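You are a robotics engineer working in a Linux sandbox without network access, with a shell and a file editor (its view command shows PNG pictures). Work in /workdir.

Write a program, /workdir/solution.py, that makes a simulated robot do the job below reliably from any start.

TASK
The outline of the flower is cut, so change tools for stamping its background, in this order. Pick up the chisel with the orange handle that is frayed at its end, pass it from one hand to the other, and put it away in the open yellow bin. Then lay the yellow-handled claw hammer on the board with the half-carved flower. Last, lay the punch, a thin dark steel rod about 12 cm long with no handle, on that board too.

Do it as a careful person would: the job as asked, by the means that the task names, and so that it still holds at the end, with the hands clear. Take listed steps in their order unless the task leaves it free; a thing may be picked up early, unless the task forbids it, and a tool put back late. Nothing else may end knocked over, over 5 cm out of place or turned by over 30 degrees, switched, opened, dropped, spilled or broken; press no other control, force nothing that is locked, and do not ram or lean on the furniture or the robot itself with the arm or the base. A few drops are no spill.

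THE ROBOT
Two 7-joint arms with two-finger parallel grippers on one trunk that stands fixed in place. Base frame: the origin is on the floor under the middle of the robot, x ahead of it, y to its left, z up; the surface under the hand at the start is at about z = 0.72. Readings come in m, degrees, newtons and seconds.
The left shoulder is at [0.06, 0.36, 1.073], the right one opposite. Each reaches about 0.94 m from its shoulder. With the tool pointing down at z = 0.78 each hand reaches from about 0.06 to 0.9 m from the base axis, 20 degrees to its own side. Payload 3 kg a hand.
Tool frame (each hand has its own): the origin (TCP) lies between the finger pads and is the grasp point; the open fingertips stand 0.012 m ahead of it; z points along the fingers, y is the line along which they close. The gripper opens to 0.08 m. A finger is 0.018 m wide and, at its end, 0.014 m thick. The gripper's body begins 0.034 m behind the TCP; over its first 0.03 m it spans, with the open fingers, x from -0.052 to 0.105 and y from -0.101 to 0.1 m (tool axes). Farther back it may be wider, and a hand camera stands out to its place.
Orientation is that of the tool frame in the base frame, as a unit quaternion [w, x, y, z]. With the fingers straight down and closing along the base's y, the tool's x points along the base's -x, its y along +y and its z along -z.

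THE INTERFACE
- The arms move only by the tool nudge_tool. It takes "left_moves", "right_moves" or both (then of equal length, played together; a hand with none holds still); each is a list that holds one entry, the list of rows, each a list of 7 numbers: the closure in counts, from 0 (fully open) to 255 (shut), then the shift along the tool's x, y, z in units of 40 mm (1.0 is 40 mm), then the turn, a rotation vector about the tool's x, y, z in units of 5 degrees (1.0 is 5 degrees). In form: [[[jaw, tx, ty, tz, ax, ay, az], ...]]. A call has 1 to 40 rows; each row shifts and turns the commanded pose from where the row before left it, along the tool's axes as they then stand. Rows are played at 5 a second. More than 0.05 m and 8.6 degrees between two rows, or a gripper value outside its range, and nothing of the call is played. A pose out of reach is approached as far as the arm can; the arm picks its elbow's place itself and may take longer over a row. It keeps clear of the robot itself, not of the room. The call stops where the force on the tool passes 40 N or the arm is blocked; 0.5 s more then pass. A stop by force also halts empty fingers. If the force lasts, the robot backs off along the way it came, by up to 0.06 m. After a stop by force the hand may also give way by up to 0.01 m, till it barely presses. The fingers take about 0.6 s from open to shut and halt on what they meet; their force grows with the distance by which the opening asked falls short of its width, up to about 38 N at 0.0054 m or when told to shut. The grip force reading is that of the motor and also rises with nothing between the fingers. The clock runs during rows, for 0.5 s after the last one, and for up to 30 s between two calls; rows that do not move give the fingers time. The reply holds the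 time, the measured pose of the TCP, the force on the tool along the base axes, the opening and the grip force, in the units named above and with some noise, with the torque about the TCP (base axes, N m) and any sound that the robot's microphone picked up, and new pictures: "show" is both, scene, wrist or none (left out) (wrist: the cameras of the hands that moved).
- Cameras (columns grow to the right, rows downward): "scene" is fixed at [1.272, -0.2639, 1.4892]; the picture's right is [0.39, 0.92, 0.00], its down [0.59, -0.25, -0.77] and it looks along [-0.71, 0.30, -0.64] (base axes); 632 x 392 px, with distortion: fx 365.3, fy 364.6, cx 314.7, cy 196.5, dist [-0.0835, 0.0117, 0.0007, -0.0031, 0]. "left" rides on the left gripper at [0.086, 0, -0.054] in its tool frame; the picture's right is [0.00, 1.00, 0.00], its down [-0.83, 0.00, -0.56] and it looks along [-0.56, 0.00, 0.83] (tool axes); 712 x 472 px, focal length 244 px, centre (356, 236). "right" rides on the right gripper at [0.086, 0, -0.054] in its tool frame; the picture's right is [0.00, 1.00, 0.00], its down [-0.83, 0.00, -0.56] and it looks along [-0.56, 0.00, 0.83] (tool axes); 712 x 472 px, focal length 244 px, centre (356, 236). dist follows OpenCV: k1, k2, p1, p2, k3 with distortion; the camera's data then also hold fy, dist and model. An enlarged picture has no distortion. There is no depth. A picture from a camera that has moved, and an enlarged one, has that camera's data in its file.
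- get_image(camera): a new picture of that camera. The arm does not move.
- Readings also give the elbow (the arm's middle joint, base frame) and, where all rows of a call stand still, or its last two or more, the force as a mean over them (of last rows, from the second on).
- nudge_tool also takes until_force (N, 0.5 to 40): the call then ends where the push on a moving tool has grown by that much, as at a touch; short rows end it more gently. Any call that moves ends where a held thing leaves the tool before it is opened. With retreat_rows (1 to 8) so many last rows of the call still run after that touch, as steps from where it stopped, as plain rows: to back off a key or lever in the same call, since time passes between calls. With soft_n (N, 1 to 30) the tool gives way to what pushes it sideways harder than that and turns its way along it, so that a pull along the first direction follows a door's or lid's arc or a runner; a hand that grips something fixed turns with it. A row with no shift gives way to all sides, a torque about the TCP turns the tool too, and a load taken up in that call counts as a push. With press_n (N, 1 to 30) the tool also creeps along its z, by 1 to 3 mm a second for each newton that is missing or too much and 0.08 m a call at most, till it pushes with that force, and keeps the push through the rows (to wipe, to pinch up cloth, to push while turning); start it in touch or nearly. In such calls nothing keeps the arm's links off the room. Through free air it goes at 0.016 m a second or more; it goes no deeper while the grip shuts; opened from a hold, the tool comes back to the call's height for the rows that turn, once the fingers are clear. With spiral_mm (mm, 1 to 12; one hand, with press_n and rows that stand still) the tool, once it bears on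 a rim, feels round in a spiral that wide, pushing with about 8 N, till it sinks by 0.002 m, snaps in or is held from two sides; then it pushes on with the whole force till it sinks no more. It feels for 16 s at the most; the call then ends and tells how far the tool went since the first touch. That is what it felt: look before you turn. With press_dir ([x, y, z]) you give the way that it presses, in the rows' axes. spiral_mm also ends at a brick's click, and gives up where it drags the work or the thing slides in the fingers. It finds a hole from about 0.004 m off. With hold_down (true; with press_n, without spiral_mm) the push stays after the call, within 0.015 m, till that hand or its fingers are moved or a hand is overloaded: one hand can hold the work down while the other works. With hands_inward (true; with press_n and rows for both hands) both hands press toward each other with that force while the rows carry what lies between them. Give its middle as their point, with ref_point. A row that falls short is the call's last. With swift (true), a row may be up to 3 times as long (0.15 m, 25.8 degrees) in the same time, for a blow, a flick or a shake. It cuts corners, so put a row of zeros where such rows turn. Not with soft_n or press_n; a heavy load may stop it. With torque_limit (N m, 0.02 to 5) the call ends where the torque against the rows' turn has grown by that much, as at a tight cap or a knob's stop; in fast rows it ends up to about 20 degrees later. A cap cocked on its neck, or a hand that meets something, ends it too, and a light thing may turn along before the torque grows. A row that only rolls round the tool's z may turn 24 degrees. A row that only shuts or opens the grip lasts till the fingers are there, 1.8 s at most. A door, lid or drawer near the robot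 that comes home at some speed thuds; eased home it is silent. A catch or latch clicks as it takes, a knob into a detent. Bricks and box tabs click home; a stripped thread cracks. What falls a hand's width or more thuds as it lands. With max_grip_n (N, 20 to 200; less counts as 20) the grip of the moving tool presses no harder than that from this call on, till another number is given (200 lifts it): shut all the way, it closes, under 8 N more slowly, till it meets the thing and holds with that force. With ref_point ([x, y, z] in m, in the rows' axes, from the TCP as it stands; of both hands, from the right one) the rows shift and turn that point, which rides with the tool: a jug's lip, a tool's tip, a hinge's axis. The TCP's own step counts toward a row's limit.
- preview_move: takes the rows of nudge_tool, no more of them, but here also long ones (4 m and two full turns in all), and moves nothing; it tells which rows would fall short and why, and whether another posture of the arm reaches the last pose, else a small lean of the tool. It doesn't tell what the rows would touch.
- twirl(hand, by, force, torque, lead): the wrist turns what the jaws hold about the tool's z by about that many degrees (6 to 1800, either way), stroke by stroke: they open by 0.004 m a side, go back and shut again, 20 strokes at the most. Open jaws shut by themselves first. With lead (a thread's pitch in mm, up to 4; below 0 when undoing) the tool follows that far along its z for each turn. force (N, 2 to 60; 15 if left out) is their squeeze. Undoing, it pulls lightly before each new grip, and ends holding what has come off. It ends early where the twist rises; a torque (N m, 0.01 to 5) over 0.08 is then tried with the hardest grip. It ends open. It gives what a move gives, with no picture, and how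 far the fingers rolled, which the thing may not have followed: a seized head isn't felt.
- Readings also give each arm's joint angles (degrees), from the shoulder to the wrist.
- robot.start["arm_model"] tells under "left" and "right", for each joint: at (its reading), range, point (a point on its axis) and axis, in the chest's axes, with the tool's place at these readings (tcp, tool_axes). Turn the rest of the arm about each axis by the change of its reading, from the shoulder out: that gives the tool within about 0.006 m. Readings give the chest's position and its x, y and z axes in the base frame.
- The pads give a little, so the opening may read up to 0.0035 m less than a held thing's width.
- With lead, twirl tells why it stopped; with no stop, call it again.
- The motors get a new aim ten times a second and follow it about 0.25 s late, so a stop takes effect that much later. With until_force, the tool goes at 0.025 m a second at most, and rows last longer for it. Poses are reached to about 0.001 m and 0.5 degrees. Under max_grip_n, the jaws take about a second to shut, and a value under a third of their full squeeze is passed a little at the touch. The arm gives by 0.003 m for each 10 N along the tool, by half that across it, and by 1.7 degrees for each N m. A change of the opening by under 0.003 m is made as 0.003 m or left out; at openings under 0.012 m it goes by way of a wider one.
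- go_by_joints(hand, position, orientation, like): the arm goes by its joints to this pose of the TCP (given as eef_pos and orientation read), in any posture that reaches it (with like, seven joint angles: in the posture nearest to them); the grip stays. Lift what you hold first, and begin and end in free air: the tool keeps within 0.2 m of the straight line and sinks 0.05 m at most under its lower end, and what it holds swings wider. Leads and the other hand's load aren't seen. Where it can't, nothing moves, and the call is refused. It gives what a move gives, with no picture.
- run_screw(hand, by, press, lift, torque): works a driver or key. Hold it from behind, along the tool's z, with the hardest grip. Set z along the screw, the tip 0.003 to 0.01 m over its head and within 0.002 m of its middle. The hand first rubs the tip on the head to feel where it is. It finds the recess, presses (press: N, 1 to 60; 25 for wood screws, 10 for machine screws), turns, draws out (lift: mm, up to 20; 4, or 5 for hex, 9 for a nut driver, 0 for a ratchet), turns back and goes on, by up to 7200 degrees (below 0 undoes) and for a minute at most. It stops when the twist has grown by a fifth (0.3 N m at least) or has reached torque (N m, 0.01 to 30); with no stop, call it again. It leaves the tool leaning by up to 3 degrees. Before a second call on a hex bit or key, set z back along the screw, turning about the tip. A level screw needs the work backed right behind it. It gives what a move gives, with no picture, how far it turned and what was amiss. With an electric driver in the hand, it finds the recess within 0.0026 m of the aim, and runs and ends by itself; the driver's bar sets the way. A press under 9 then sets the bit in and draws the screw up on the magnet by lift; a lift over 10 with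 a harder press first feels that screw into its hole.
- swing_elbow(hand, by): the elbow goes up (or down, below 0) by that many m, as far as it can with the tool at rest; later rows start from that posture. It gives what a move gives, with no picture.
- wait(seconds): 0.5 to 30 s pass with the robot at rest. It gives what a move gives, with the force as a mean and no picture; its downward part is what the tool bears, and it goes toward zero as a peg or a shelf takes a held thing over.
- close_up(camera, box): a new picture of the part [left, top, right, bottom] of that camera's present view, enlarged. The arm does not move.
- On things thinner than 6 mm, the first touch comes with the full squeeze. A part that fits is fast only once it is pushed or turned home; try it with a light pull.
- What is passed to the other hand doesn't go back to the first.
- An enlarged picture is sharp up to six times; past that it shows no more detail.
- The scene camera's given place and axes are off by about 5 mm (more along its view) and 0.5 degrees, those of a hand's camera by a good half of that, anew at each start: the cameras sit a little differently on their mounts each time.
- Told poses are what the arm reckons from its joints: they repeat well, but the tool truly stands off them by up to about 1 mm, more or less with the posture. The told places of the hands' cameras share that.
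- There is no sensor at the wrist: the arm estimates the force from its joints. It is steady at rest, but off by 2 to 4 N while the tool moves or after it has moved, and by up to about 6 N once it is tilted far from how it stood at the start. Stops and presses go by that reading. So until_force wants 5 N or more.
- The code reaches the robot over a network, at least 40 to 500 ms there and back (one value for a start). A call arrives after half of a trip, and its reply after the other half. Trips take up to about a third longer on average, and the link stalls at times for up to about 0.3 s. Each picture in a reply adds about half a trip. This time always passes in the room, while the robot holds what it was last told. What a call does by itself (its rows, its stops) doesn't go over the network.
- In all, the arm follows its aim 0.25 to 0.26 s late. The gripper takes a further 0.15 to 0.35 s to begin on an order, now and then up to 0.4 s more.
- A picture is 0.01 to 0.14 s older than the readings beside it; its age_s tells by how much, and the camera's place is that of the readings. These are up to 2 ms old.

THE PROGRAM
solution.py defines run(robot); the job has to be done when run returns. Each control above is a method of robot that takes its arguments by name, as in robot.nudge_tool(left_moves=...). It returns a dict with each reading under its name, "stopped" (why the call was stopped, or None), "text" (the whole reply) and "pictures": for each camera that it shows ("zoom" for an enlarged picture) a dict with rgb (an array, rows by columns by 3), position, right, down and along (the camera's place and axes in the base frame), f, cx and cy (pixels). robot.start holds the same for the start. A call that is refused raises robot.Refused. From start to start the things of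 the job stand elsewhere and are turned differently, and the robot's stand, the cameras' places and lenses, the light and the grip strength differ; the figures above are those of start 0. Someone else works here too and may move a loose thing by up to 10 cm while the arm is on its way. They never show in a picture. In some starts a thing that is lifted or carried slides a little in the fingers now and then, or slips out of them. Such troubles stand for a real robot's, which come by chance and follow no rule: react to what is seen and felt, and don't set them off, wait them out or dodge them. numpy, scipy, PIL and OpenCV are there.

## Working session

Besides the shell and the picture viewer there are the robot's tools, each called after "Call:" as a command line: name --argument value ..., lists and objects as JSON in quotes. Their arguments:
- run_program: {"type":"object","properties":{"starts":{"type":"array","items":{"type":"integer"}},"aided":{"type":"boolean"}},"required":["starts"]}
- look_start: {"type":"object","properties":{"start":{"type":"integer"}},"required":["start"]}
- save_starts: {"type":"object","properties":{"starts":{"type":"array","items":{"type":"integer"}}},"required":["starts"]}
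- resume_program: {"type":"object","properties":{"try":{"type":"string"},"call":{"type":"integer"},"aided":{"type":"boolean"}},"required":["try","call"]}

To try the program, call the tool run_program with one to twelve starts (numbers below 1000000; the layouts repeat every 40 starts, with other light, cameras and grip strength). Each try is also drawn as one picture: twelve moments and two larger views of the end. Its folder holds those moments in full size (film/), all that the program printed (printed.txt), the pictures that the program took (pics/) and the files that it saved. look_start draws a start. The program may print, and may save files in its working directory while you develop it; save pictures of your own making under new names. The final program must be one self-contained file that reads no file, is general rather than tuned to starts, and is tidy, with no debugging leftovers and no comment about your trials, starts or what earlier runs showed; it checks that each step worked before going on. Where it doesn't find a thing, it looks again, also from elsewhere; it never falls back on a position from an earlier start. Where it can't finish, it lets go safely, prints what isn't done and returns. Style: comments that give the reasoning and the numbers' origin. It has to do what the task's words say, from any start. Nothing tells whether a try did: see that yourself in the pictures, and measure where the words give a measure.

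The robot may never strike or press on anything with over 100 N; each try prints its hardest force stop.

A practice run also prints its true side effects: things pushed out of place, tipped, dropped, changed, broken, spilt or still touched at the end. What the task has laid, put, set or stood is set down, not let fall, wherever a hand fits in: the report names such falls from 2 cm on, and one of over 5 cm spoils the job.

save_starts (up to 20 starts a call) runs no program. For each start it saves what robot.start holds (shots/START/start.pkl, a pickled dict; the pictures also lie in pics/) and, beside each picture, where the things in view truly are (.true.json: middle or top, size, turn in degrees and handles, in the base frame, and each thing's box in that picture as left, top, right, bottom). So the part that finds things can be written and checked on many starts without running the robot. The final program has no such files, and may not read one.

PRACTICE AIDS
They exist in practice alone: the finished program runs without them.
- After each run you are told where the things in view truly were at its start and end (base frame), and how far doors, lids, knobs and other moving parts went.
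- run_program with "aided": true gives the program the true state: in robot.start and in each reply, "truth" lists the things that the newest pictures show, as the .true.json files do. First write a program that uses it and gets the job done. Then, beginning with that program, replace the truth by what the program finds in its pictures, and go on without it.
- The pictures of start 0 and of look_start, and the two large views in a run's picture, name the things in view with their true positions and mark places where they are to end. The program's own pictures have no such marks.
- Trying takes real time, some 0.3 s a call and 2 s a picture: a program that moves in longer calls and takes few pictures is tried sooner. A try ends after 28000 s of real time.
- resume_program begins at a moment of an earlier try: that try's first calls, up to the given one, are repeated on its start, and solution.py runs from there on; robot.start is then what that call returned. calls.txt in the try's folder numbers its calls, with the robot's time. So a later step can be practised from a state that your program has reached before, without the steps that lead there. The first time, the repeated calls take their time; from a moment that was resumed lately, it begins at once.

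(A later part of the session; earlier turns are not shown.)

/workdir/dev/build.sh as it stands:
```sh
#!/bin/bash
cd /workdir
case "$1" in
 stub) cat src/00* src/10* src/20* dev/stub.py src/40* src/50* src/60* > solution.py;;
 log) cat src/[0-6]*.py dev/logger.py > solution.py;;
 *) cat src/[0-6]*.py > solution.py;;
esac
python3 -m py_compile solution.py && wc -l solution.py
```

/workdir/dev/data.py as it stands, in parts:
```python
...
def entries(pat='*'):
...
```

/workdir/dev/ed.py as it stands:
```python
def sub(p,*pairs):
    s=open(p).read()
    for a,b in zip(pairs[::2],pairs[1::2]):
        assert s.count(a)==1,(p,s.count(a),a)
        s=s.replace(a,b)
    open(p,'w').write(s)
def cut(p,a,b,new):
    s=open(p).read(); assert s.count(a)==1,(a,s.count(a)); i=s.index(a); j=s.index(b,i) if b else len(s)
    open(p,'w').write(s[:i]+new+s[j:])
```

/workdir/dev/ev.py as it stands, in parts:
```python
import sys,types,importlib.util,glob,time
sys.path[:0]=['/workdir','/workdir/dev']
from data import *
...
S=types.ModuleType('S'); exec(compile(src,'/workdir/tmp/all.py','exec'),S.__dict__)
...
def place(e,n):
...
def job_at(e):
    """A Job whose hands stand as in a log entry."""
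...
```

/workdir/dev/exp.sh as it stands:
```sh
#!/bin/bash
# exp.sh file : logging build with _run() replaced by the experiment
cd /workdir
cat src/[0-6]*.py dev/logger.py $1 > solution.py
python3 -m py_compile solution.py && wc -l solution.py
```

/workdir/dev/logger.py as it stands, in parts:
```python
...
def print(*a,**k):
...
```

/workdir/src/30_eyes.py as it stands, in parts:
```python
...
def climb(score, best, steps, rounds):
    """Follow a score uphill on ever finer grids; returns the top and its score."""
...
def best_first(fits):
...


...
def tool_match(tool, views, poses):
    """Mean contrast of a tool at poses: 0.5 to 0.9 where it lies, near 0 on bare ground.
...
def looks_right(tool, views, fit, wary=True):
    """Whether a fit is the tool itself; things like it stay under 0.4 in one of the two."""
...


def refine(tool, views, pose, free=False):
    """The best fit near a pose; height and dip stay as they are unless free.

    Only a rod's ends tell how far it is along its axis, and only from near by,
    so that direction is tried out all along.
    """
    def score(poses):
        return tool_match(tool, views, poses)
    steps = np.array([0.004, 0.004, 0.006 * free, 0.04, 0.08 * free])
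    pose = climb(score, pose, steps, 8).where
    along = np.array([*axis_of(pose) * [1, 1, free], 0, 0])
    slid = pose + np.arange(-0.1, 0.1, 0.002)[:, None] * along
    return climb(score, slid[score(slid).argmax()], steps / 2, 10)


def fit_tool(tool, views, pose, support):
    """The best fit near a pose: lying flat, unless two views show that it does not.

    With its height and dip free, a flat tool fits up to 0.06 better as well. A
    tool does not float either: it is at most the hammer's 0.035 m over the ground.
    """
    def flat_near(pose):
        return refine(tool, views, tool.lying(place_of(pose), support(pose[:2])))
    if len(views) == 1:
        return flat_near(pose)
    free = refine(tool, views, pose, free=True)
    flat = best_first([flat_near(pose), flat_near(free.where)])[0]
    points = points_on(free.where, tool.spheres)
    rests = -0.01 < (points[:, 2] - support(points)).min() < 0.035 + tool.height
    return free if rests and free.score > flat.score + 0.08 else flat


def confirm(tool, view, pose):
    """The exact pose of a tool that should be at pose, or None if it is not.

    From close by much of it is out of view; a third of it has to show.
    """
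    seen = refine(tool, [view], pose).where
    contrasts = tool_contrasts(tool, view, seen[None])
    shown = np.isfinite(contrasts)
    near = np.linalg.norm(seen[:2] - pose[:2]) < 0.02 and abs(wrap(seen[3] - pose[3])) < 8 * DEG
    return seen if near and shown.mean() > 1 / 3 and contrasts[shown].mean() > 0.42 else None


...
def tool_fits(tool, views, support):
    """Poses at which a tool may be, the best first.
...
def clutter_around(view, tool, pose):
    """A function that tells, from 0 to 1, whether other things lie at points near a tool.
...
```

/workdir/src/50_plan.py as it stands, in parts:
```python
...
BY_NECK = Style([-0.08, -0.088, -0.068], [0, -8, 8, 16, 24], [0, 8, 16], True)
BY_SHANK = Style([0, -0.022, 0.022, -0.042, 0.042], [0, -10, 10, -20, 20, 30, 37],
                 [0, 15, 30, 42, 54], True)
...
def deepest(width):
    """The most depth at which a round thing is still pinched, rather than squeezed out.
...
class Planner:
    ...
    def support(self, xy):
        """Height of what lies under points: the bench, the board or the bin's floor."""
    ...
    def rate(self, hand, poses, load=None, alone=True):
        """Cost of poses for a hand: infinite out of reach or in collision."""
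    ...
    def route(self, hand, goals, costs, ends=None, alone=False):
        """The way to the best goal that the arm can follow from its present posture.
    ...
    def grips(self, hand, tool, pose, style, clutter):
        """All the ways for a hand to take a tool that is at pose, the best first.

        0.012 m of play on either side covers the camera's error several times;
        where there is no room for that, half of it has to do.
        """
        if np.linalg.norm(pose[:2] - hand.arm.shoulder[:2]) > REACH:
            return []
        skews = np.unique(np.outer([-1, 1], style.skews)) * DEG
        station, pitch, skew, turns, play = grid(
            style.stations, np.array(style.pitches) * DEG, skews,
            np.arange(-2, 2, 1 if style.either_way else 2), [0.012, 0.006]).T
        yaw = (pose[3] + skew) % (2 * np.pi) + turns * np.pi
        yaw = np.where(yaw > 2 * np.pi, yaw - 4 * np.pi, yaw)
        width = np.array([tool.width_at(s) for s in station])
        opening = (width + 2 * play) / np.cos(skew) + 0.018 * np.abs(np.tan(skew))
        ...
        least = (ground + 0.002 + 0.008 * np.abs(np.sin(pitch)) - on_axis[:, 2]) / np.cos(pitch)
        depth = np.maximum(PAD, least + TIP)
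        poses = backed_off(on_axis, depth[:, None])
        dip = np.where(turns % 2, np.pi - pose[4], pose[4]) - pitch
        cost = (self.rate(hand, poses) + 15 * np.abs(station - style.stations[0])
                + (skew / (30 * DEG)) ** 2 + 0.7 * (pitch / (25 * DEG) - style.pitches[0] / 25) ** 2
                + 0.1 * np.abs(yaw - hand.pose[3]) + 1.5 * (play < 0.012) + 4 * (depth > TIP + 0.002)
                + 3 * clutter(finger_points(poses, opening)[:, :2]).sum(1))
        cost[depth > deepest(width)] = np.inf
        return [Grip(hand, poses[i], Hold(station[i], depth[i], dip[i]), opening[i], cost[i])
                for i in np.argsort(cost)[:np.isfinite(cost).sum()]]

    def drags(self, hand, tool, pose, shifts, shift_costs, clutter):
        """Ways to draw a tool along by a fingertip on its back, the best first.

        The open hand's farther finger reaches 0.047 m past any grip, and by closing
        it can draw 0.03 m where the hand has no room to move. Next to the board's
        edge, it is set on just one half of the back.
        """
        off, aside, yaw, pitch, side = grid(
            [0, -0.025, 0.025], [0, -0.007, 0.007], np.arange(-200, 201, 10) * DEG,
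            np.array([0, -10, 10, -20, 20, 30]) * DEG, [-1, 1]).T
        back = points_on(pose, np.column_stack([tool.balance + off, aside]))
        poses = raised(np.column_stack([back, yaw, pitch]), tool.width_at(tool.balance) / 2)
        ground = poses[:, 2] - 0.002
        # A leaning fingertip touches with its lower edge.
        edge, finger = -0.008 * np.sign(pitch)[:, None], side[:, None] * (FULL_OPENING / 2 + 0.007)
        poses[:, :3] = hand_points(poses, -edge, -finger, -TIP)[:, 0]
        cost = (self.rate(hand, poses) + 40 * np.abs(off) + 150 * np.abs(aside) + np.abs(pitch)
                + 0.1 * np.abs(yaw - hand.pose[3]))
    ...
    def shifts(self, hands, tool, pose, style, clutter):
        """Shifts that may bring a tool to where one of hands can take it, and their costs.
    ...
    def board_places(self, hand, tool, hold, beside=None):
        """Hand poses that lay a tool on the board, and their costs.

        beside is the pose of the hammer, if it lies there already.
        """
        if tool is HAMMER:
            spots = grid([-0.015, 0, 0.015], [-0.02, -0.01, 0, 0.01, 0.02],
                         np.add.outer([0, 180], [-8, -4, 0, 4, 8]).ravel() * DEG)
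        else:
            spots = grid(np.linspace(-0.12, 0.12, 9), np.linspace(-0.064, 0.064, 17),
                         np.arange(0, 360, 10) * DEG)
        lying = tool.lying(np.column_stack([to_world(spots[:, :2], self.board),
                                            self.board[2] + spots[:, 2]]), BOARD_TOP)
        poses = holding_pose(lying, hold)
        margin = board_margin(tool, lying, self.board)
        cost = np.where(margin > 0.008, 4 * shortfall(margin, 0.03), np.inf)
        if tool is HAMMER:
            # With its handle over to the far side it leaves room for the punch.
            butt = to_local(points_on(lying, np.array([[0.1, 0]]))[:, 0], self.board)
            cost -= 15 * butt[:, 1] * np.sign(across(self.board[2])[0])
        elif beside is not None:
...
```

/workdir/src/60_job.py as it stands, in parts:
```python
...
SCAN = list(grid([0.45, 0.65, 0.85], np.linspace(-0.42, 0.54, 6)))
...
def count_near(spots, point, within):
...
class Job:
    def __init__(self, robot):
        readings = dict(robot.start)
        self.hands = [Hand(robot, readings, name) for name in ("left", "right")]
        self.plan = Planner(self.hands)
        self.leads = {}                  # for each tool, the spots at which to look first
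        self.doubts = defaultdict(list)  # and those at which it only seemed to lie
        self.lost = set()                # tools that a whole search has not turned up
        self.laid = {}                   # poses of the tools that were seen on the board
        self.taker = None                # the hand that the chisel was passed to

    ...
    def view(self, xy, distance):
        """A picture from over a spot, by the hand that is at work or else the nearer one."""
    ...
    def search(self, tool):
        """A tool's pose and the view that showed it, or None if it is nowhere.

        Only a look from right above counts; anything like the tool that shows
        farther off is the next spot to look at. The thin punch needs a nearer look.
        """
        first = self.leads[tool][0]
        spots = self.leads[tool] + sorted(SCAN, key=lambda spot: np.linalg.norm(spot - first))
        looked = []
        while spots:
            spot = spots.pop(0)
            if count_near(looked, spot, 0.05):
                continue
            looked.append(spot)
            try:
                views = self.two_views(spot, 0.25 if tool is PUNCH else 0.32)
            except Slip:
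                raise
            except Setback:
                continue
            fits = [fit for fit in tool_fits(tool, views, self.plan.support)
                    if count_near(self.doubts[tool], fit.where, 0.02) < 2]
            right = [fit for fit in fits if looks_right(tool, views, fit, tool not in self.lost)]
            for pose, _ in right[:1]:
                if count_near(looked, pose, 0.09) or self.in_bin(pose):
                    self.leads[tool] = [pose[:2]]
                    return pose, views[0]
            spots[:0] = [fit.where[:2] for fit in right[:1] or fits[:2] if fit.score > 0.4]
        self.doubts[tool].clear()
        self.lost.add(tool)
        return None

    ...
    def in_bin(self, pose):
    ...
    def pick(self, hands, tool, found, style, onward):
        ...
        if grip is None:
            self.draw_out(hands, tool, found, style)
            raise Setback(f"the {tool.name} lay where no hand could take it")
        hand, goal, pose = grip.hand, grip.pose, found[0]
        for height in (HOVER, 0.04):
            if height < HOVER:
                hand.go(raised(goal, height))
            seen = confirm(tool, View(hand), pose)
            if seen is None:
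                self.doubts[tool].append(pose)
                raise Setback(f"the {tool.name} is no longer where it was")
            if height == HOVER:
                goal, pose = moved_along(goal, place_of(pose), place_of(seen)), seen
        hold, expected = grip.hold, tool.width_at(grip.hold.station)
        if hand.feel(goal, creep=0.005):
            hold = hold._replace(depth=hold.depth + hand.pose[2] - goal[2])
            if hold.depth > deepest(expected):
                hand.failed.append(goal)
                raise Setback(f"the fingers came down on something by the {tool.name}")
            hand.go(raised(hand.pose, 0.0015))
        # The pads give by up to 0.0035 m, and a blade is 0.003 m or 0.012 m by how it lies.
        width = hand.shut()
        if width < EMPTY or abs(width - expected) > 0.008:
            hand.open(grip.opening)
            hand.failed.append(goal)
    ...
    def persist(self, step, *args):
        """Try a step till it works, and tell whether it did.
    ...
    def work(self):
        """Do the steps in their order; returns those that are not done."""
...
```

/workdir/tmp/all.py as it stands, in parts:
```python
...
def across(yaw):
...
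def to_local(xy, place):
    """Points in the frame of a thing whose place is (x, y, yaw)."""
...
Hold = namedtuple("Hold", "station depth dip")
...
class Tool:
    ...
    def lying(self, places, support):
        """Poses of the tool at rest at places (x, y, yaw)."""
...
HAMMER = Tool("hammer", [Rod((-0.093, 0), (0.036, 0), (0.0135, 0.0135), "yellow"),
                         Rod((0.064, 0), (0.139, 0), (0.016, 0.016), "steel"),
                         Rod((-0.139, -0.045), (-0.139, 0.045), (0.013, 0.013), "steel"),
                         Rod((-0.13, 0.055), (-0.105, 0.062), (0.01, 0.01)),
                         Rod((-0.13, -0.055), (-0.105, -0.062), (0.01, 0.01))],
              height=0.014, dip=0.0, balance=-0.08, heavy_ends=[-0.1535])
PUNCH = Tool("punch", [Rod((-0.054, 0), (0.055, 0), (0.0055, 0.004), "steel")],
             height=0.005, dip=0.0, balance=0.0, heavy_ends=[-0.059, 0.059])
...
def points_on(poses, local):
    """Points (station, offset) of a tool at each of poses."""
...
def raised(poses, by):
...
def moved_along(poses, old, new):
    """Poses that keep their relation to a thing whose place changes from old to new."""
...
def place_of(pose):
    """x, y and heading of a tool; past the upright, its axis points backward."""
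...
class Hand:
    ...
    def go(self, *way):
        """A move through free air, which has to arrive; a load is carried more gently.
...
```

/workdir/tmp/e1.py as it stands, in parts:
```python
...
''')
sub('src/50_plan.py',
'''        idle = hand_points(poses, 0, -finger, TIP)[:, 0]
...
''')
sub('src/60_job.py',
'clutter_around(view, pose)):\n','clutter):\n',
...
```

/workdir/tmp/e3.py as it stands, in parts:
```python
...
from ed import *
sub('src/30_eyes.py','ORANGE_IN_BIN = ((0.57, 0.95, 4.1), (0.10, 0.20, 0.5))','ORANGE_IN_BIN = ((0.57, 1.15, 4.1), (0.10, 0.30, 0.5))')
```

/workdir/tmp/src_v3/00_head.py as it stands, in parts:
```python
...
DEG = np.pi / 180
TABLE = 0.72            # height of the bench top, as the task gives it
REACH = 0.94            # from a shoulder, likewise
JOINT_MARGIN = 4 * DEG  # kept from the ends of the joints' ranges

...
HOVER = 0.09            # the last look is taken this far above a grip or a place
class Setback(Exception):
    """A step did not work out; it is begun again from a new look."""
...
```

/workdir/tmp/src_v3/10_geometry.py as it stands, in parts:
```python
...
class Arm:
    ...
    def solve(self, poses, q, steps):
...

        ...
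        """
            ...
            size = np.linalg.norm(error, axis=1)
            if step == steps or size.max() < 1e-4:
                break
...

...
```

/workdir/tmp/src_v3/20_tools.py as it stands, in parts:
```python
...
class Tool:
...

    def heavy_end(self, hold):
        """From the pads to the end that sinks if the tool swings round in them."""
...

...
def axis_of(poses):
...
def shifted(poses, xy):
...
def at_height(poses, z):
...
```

```bash
cd /workdir; cat > tmp/e4.py <<'E'
import sys; sys.path.insert(0,'/workdir/dev')
from ed import *
sub('src/10_geometry.py','size.max() < 1e-4','(size < 1e-4).all()')
sub('src/00_head.py','''REACH = 0.94            # from a shoulder, likewise
''','''REACH = 0.94            # from a shoulder, likewise
''')
cut('src/30_eyes.py','def fit_tool(tool','def confirm(',
'''def fit_tool(tool, views, pose, support):
    """The best fit near a pose: lying flat, unless two views show that it does not.

    They tell a height to about 0.015 m only, so a flat fit that is good stands. A
    tool does not float either: it is at most the hammer's 0.035 m over the ground.
    """
    def flat_near(pose):
        return refine(tool, views, tool.lying(place_of(pose), support(pose[:2])))
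    flat = flat_near(pose)
    if len(views) == 1 or flat.score > 0.55:
        return flat
    free = refine(tool, views, pose, free=True)
    flat = best_first([flat, flat_near(free.where)])[0]
    points = points_on(free.where, tool.spheres)
    rests = -0.015 < (points[:, 2] - support(points)).min() < 0.035 + tool.height
    return free if rests and flat.score < min(0.55, free.score - 0.08) else flat


''')
sub('src/50_plan.py',
'''        if np.linalg.norm(pose[:2] - hand.arm.shoulder[:2]) > REACH:
''','''        if np.linalg.norm(pose[:2] - hand.arm.shoulder[:2]) > REACH + np.abs(style.stations).max():
''',
'''        cost[depth > deepest(width)] = np.inf
''','''        # Well askew, a finger meets the tool with its edge, and a leaning one with the upper.
        edge = 0.009 * np.abs(np.sin(pitch)) * (np.abs(skew) > 20 * DEG)
        cost[depth + edge > deepest(width)] = np.inf
''')
sub('src/60_job.py',
'''        self.lost = set()                # tools that a whole search has not turned up
''','''        self.vetoes = defaultdict(list)  # those at which a close look did not bear it out
        self.lost = defaultdict(int)     # how often a whole search has not turned it up
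''',
'tool not in self.lost)]','not self.lost[tool])]',
'self.lost.add(tool)','self.lost[tool] += 1',
'''        first = self.leads[tool][0]
        spots = self.leads[tool] + sorted(SCAN, key=lambda spot: np.linalg.norm(spot - first))
        looked = []
''','''        spots, looked = list(self.leads[tool]), []
        if self.lost[tool] < 2:
            spots += sorted(SCAN, key=lambda spot: np.linalg.norm(spot - self.leads[tool][0]))
''',
'''            if seen is None:
                self.doubts[tool].append(pose)
                raise Setback(f"the {tool.name} is no longer where it was")
            if height == HOVER:
                goal, pose = moved_along(goal, place_of(pose), place_of(seen)), seen
''','''            # The hand's own shadow can hide a dark tool. If it was found at the
            # same spot once more, it has not been moved.
            if seen is None and not count_near(self.vetoes[tool], found[0], 0.012):
                self.vetoes[tool].append(found[0])
                raise Setback(f"the {tool.name} is no longer where it was")
            if seen is not None and height == HOVER:
                goal, pose = moved_along(goal, place_of(pose), place_of(seen)), seen
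''',
'''                hand.failed.append(goal)
                raise Setback(f"the fingers came down''','''                hand.failed.append(goal)
                self.doubts[tool].append(pose)
                raise Setback(f"the fingers came down''')
E
python3 tmp/e4.py; cat > tmp/c10.py <<'E'
import sys; sys.path.insert(0,'/workdir/dev')
from ev import *
E=list(entries('024_start82'))[:40]
for a in (15,17,19,21,23,31,33):
    vs=[view(E[a]),view(E[a+1])]; t=time.time()
    fs=S.tool_fits(S.CHISEL,vs,support(E[a]))
    print(a,'%.1fs'%(time.time()-t),[(f.where[:3].round(3).tolist(),(f.where[3:]/DEG).round().tolist(),round(float(f.score),2),S.looks_right(S.CHISEL,vs,f)) for f in fs[:2]])
job=job_at(E[16]); L=job.hands[0]
print(job.plan.rate(L,np.zeros((0,5)),(S.PUNCH,S.Hold(0,0.01,0))))
try: job.plan.route(L,np.zeros((0,5)),np.zeros(0))
except S.Setback as s: print(s)
vs=[view(E[15]),view(E[16])]; f=S.tool_fits(S.CHISEL,vs,support(E[15]))[0]
G=job.plan.grips(L,S.CHISEL,f.where,S.BY_BLADE,S.clutter_around(vs[0],S.CHISEL,f.where))
for g in G[:3]: print(g.pose[:3],g.pose[3:]/DEG,g.hold,g.opening,g.cost)
E=list(entries('024_start87'))[:28]; e=E[26]; job=job_at(e); L=job.hands[0]; v=view(E[25])
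pose=S.PUNCH.lying(place(e,'punch'),S.TABLE); cl=S.clutter_around(v,S.PUNCH,pose)
G=job.plan.grips(L,S.PUNCH,pose,S.BY_SHANK,cl); print(len(G))
for g in G[:3]: print(g.pose[:3],g.pose[3:]/DEG,g.hold,g.opening,g.cost)
sh,co=job.plan.shifts(job.hands,S.PUNCH,pose,S.BY_SHANK,cl); D=job.plan.drags(L,S.PUNCH,pose,sh,co,cl); print(len(D),D[:1])
E
python3 tmp/c10.py
```

```text
15 8.9s [([0.415, 0.211, 0.809], [272.0, -59.0], 0.53, True), ([0.479, 0.455, 0.734], [180.0, 3.0], 0.26, False)]
17 8.4s [([0.417, 0.209, 0.82], [269.0, -57.0], 0.48, True), ([0.432, 0.208, 0.826], [302.0, -56.0], 0.31, False)]
19 8.9s [([0.417, 0.237, 0.848], [286.0, -78.0], 0.46, True), ([0.416, 0.229, 0.84], [278.0, -74.0], 0.46, True)]
21 9.3s [([0.41, 0.203, 0.814], [327.0, -55.0], 0.48, True), ([0.423, 0.204, 0.822], [248.0, -56.0], 0.44, False)]
23 8.9s [([0.413, 0.198, 0.819], [265.0, -55.0], 0.41, False), ([0.435, 0.212, 0.836], [284.0, -62.0], 0.4, False)]
31 8.5s [([0.738, 0.403, 0.734], [180.0, 3.0], 0.34, False), ([0.773, 0.449, 0.734], [186.0, 3.0], 0.28, False)]
33 8.9s [([0.419, 0.202, 0.819], [263.0, -58.0], 0.36, False), ([0.733, 0.401, 0.734], [182.0, 3.0], 0.33, False)]
[]
no clear way for the left hand
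[0.42 0.17 0.88] [-97.99  15.  ] Hold(station=np.float64(0.078), depth=np.float64(0.003), dip=np.float64(-1.2832398178920421)) 0.0376983904568677 3.893540338537819
[0.42 0.17 0.88] [-97.99  25.  ] Hold(station=np.float64(0.078), depth=np.float64(0.003), dip=np.float64(-1.457772743091475)) 0.0376983904568677 4.005540338537819
[0.42 0.17 0.88] [-97.99   5.  ] Hold(station=np.float64(0.078), depth=np.float64(0.003), dip=np.float64(-1.1087068926926091)) 0.0376983904568677 4.006066781336666
0
0 []
```

```bash
cd /workdir; cat > tmp/e5.py <<'E'
import sys; sys.path.insert(0,'/workdir/dev')
from ed import *
cut('src/30_eyes.py','def refine(tool','def confirm(',
'''def refine(tool, views, pose, support=None):
    """The best fit near a pose; with a support, the tool may lean, its low end on that.

    Only a rod's ends tell how far it is along its axis, and only from near by,
    so that direction is tried out all along.
    """
    def grounded(poses):
        return tool.grounded(poses, support) if support else poses

    def score(poses):
        return tool_match(tool, views, grounded(poses))
    steps = np.array([0.004, 0.004, 0, 0.04, 0.06 * bool(support)])
    pose = climb(score, pose, steps, 12).where
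    slid = shifted(pose, np.arange(-0.1, 0.1, 0.002)[:, None] * axis_of(pose)[:2])
    fit = climb(score, slid[score(slid).argmax()], steps / 2, 10)
    return fit._replace(where=grounded(fit.where))


def fit_tool(tool, views, pose, support):
    """The best fit near a pose: lying flat, unless two views clearly show it leaning.

    A flat tool may fit up to 0.06 better if it is let lean.
    """
    def flat_near(pose):
        return refine(tool, views, tool.lying(place_of(pose), support(pose[:2])))
    flat = flat_near(pose)
    if len(views) == 1 or flat.score > 0.55:
        return flat
    leaning = refine(tool, views, pose, support)
    flat = best_first([flat, flat_near(leaning.where)])[0]
    return leaning if flat.score < min(0.55, leaning.score - 0.08) else flat


''')
sub('src/20_tools.py','''    def heavy_end(self''','''    def grounded(self, poses, support):
        """The poses, raised or lowered till the tool just touches what is under it."""
        points = points_on(poses, self.spheres)
        sunk = (support(points) + self.spheres[:, 2] - points[..., 2]).max(-1)
        return at_height(poses, poses[..., 2] + sunk)

    def heavy_end(self''')
sub('src/50_plan.py','[0, -10, 10, -20, 20, 30, 37]','[0, -10, 10, -20, 20, 30, 37, 44]',
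'''[0, -0.025, 0.025], [0, -0.007''','''[0, -0.025, 0.025, -0.048, 0.048], [0, -0.007''',
'np.array([0, -10, 10, -20, 20, 30]) * DEG, [-1, 1]','np.array([0, -10, 10, -20, 20, 32, 44]) * DEG, [-1, 1]')
E
python3 tmp/e5.py; python3 tmp/c10.py
```

```text
15 8.1s [([0.415, 0.209, 0.816], [272.0, -59.0], 0.54, True), ([0.505, 0.462, 0.734], [185.0, 3.0], 0.24, False)]
17 7.3s [([0.416, 0.21, 0.816], [271.0, -58.0], 0.48, True), ([0.43, 0.215, 0.815], [302.0, -57.0], 0.28, False)]
19 8.6s [([0.416, 0.235, 0.83], [296.0, -82.0], 0.39, False), ([0.411, 0.233, 0.83], [245.0, -81.0], 0.35, False)]
21 8.9s [([0.417, 0.206, 0.816], [257.0, -58.0], 0.48, True), ([0.41, 0.204, 0.813], [326.0, -55.0], 0.47, True)]
23 8.9s [([0.369, 0.172, 0.773], [242.0, -25.0], 0.41, False), ([0.397, 0.185, 0.805], [257.0, -47.0], 0.4, False)]
31 7.4s [([0.738, 0.403, 0.734], [180.0, 3.0], 0.35, False), ([0.773, 0.449, 0.734], [186.0, 3.0], 0.28, False)]
33 7.6s [([0.412, 0.202, 0.815], [260.0, -58.0], 0.36, False), ([0.733, 0.401, 0.734], [181.0, 3.0], 0.33, False)]
[]
no clear way for the left hand
[0.42 0.17 0.89] [-88.19  15.  ] Hold(station=np.float64(0.078), depth=np.float64(0.003), dip=np.float64(-1.2840991928920418)) 0.034 2.4698718342035
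[0.42 0.17 0.89] [-88.19  25.  ] Hold(station=np.float64(0.078), depth=np.float64(0.003), dip=np.float64(-1.4586321180914747)) 0.034 2.5818718342035
[0.42 0.17 0.89] [-88.19   5.  ] Hold(station=np.float64(0.078), depth=np.float64(0.003), dip=np.float64(-1.1095662676926088)) 0.034 2.5818718342035
0
39 [Drag(hand=<S.Hand object at 0x7f68048ae0d0>, pose=array([0.91, 0.2 , 0.74, 2.27, 0.77]), closing=np.float64(0.03), shift=array([-0.03,  0.11]), cost=np.float64(9.924428076470745))]
```

```bash
cd /workdir; python3 - <<'E'
import sys; sys.path.insert(0,'/workdir/dev')
from ed import *
sub('src/60_job.py','if count_near(looked, pose, 0.09) or self.in_bin(pose):','if count_near(looked, pose, 0.09):')
E
awk '$2>134 && $2<152' runs/024_start82/calls.txt; cat > tmp/x3.py <<'E'

def _run(robot):
    job=Job(robot); L,R=job.hands
    L.go(raised(L.pose,0.05))
    job.taker=L
    left_over=job.work()
    job.persist(job.clear_hands)
    print('left',left_over)
E
dev/exp.sh tmp/x3.py
```

```text
46 135.3 s nudge_tool
47 136.4 s nudge_tool
48 136.8 s get_image
49 138.8 s nudge_tool
50 143.6 s nudge_tool
51 145.6 s nudge_tool
52 147.8 s nudge_tool
53 148.1 s get_image
54 150.2 s nudge_tool
55 150.6 s get_image
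1837 solution.py
```

Call:
resume_program --try "024_start82" --call 53 --aided true

```text
start 82: the program ran to its end; ended at 493 s after 115 calls; force stops 0; side effects: none; picture: runs/025_start82/film.png
truly, at the start (base frame, m): flat chisel with the frayed handle middle [0.678, -0.325, 0.734], turned 101.0 degrees; offcut bin middle [0.463, 0.267, 0.783], turned -81.0 degrees; claw hammer middle [0.797, 0.041, 0.734], turned 102.0 degrees; half-carved flower board middle [0.458, -0.326, 0.729], turned -96.0 degrees; matting punch middle [0.788, 0.265, 0.725], turned 19.0 degrees; folded sanding pad middle [0.688, -0.219, 0.724]; wood chip middle [0.52, 0.395, 0.721], turned -161.0 degrees
truly, at the end (base frame, m): offcut bin middle [0.464, 0.265, 0.783], turned -80.0 degrees; claw hammer middle [0.462, -0.324, 0.752], turned -7.0 degrees; half-carved flower board middle [0.459, -0.326, 0.729], turned -96.0 degrees; matting punch middle [0.389, -0.344, 0.743], turned -97.0 degrees; practice blank middle [0.445, 0.6, 0.729], turned 92.0 degrees; pencil middle [0.555, 0.51, 0.724], turned 93.0 degrees; wooden mallet middle [0.75, 0.705, 0.75], turned -178.0 degrees
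truly, parts that move: right bench drawer slides from 0 (shut) to 300 (open) mm: 0 at the start, 0 to 0 on the way, 0 at the end
Once more: the fingers missed the chisel. t=292
left [] t=492
real 929 cpu 124 t=492 t=492
```

```bash
cd /workdir; cut -c1-220 runs/025_start82/detail.txt | head -50
```

```text
  find_box bin [0.461 0.266 3.317] err [ 2.3 -1.7  0. ] t=167 pic 3
  find_box board [ 0.455 -0.324  1.443] err [-2.1 -2.9 -1.3] t=167 pic 3
  tool_fits chisel [ 0.448 -0.19   0.752] dip 3 s0.21 fnan | [ 0.452 -0.172  0.734] dip 3 s0.19 fnan err [391.   25.7 -68.7] true z 0.822 t=205 pic 5
  tool_fits chisel [0.74  0.405 0.734] dip 3 s0.38 f0.18 | [0.871 0.462 0.734] dip 3 s0.22 f0.23 err [-198.6  328.7  -90.2] true z 0.822 t=221 pic 7
  tool_fits chisel [0.412 0.184 0.796] dip -41 s0.40 f0.33 | [0.766 0.1   0.81 ] dip -56 s0.28 f0.02 err [17.3 -3.  -1. ] true z 0.822 t=236 pic 9
  tool_fits chisel [0.417 0.213 0.816] dip -58 s0.38 f0.68 | [0.835 0.534 0.734] dip 3 s0.23 fnan err [-11.5   2.1  -5.4] true z 0.822 t=250 pic 11
  tool_fits chisel [0.418 0.211 0.82 ] dip -63 s0.50 f0.78 | [0.427 0.228 0.827] dip -74 s0.28 f0.87 err [-9.5  3.1  4.2] true z 0.822 t=265 pic 13
  hover left [0.422 0.175 0.893] yaw -43 pitch 15 cost 4.2 st 0.078 depth 0.0030 open 0.062 t=281 pic 13
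  confirm chisel OK s0.49 shown 1.00 d [-4.5 -7.2] -6.3 err [-13.4  -4.3  -2.1] t=281 pic 14
  confirm chisel OK s0.46 shown 1.00 d [ 2.5 -0.1] -1.8 err [-10.9  -4.5  -3.9] t=283 pic 15
  feel left False dz 0.0005 z 0.8932 F [-0.4  0.4 -0.7] {'creep': 0.005} t=288 pic 15
  shut left 0.0 t=290 pic 15
Once more: the fingers missed the chisel.
  tool_fits chisel [0.414 0.205 0.816] dip -58 s0.59 f0.81 | [0.873 0.464 0.734] dip 3 s0.25 fnan err [-3.8 -1.4  0.3] true z 0.822 t=298 pic 17
  hover left [0.415 0.163 0.885] yaw -79 pitch 15 cost 2.0 st 0.078 depth 0.0030 open 0.038 t=312 pic 17
  confirm chisel OK s0.53 shown 1.00 d [ 1. -1.] 1.6 err [-2.8 -2.4  1.9] t=312 pic 18
  confirm chisel OK s0.53 shown 1.00 d [-0.7  0.3] -1.6 err [-3.5 -2.2  0.2] t=314 pic 19
  feel left False dz 0.0004 z 0.8859 F [-0.4  1.4 -0.1] {'creep': 0.005} t=320 pic 19
  shut left 0.0122 t=322 pic 19
   inhand left chisel off [-0.002 -0.001 -0.006] tilt 62 exp 59 w 0.0122 t=324
  dip_by_handle -73 -> -72 t=324 pic 20
   inhand left chisel off [-0.003  0.    -0.005] tilt 77 exp 72 w 0.0122 t=330
  find_box bin [0.465 0.266 3.311] err [-1.  -1.1 -0.3] t=330 pic 21
  dip_by_handle -72 -> -72 t=330 pic 21
  feel left False dz 0.0008 z 0.8821 F [-1.8 -0.2 -2.5] {'force': 14} t=343 pic 21
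  feel left False dz 0.0004 z 0.8141 F [0.1 0.2 1.7] {'force': 12, 'creep': 0.006} t=349 pic 21
   MOVED flat chisel with the frayed handle [0.433, 0.253, 0.984] 26.0 -> [0.477, 0.255, 0.736] 32.0 171
  tool_fits chisel [0.476 0.255 0.738] dip 3 s0.69 f0.79 | [0.467 0.284 0.826] dip -71 s0.29 f0.20 err [-0.5  0.3 -0.1] true z 0.736 t=359 pic 23
  find_box bin [0.463 0.266 3.312] err [ 0.6 -0.9 -0.2] t=359 pic 23
  tool_fits hammer [0.798 0.038 0.734] dip 0 s0.70 f0.89 | [0.743 0.026 0.734] dip 0 s0.38 f0.83 err [ 0.5  2.3 -0.4] true z 0.734 t=374 pic 25
  hover right [0.72  0.022 0.737] yaw 192 pitch 0 cost 1.0 st -0.08 depth 0.0030 open 0.051 t=393 pic 25
  confirm hammer OK s0.63 shown 0.63 d [-0.6 -3.2] 1.0 err [-0.1 -0.9  0.6] t=393 pic 26
  confirm hammer OK s0.73 shown 0.49 d [-2.8 -0.6] -1.5 err [-2.9 -1.5 -0.9] t=396 pic 27
  feel right False dz 0.0000 z 0.7370 F [-0.1  0.3 -0.3] {'creep': 0.005} t=401 pic 27
  shut right 0.0278 t=403 pic 27
   inhand right hammer off [-0.008 -0.006 -0.028] tilt 28 exp 0 w 0.0278 t=410
  find_box board None  t=410 pic 28
  feel right True dz 0.0404 z 0.7604 F [ 0.6 -0.7 -3. ] {'force': 12, 'creep': 0.049} t=418 pic 28
   MOVED claw hammer [0.461, -0.316, 0.873] -9.0 -> [0.461, -0.324, 0.752] -7.0 1
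  find_box board [ 0.456 -0.323  1.453] err [-2.6 -2.7 -0.8] t=426 pic 29
  confirm hammer OK s0.65 shown 1.00 d [ 0.4 -2.4] 0.1 err [-0.4 -3.6 -0.3] t=426 pic 29
  look_at_board hammer margin 0.014 t=426 pic 29
  tool_fits punch [0.788 0.264 0.725] dip 0 s0.76 f0.76 | [0.813 0.547 0.725] dip 0 s0.45 f0.37 err [-0.4 -1.4  0.3] true z 0.725 t=434 pic 31
  hover left [0.788 0.264 0.734] yaw 19 pitch 0 cost 1.0 st 0.0 depth 0.0090 open 0.034 t=447 pic 31
  confirm punch OK s0.75 shown 1.00 d [1.3 1.9] -0.4 err [ 0.9  0.5 -0.1] t=447 pic 32
  confirm punch OK s0.77 shown 1.00 d [0.7 0. ] -0.5 err [ 1.5  0.5 -0.6] t=449 pic 33
  feel left False dz 0.0004 z 0.7344 F [0.2 0.  0. ] {'creep': 0.005} t=454 pic 33
  shut left 0.0099 t=456 pic 33
   inhand left punch off [0.002 0.    0.002] tilt 4 exp 0 w 0.0099 t=468
  find_box board [ 0.455 -0.322  1.448] err [-3.3 -3.5 -1. ] t=468 pic 34
```

View /workdir/runs/025_start82/film.png

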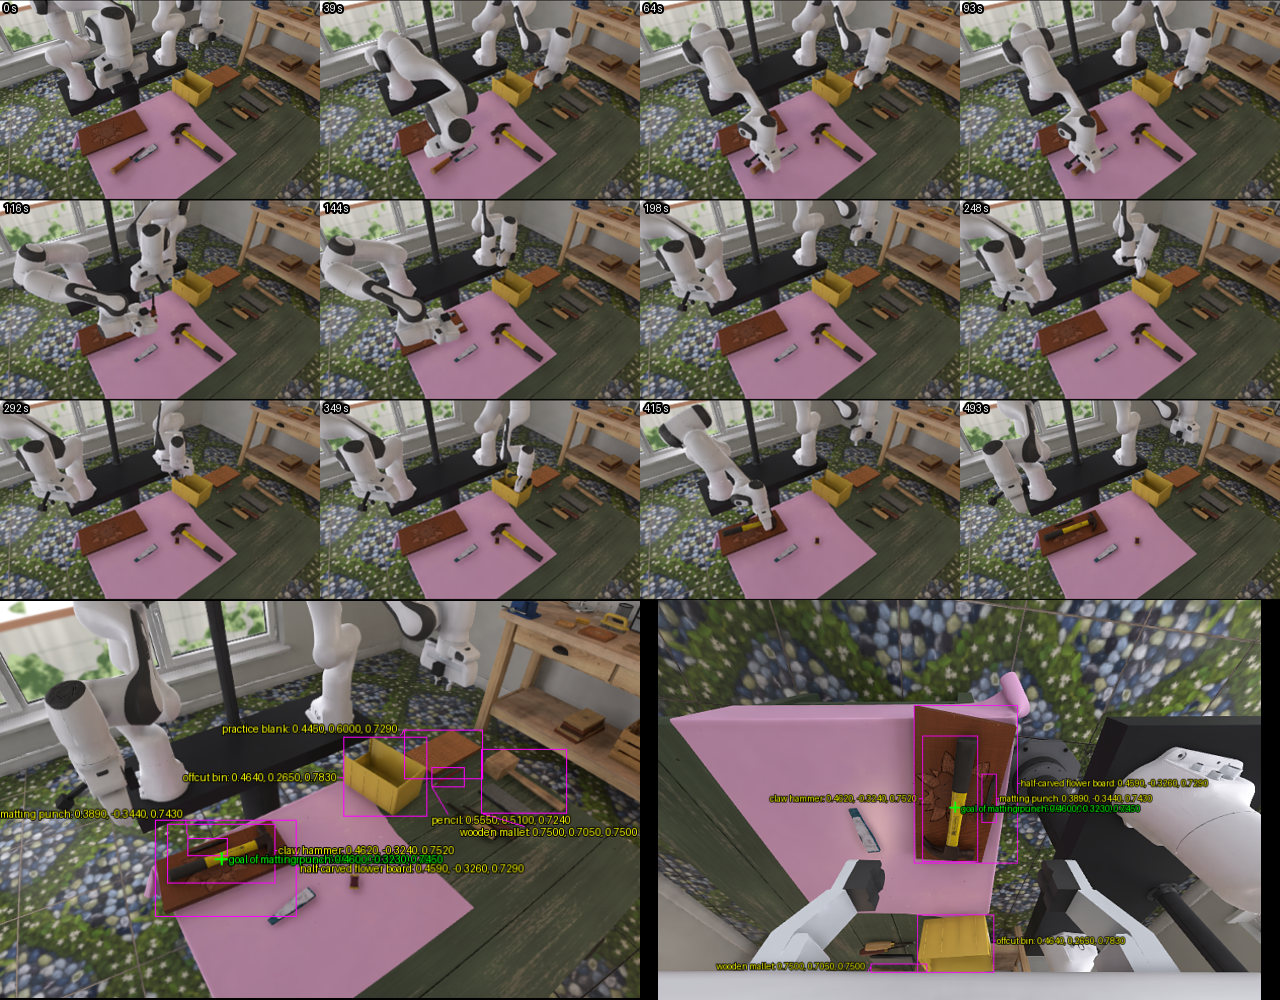

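```bash
cd /workdir; python3 - <<'E'
import sys; sys.path.insert(0,'/workdir/dev')
from ed import *
sub('src/50_plan.py','''        if tool is HAMMER:
            # With its handle over to the far side it leaves room for the punch.
            butt = to_local(points_on(lying, np.array([[0.1, 0]]))[:, 0], self.board)
            cost -= 15 * butt[:, 1] * np.sign(across(self.board[2])[0])
        elif beside is not None:
            keep = np.isfinite(cost)
            poses, lying, cost = poses[keep], lying[keep], cost[keep]
''','''        # The hammer's handle goes to one side and the punch to the other: the far one,
        # away from the bench's edge, unless an arm could hardly get across to there.
        punch_side = np.sign(across(self.board[2])[0] * (0.68 - np.linalg.norm(self.board[:2])))
        if tool is HAMMER:
            butt = points_on(lying, np.array([[0.1, 0]]))[:, 0]
            cost += 15 * punch_side * to_local(butt, self.board)[:, 1]
        elif beside is not None:
            keep = np.isfinite(cost)
            poses, lying, cost = poses[keep], lying[keep], (cost - 5 * punch_side * spots[:, 1])[keep]
''')
E
dev/build.sh log
```

```text
1831 solution.py
```

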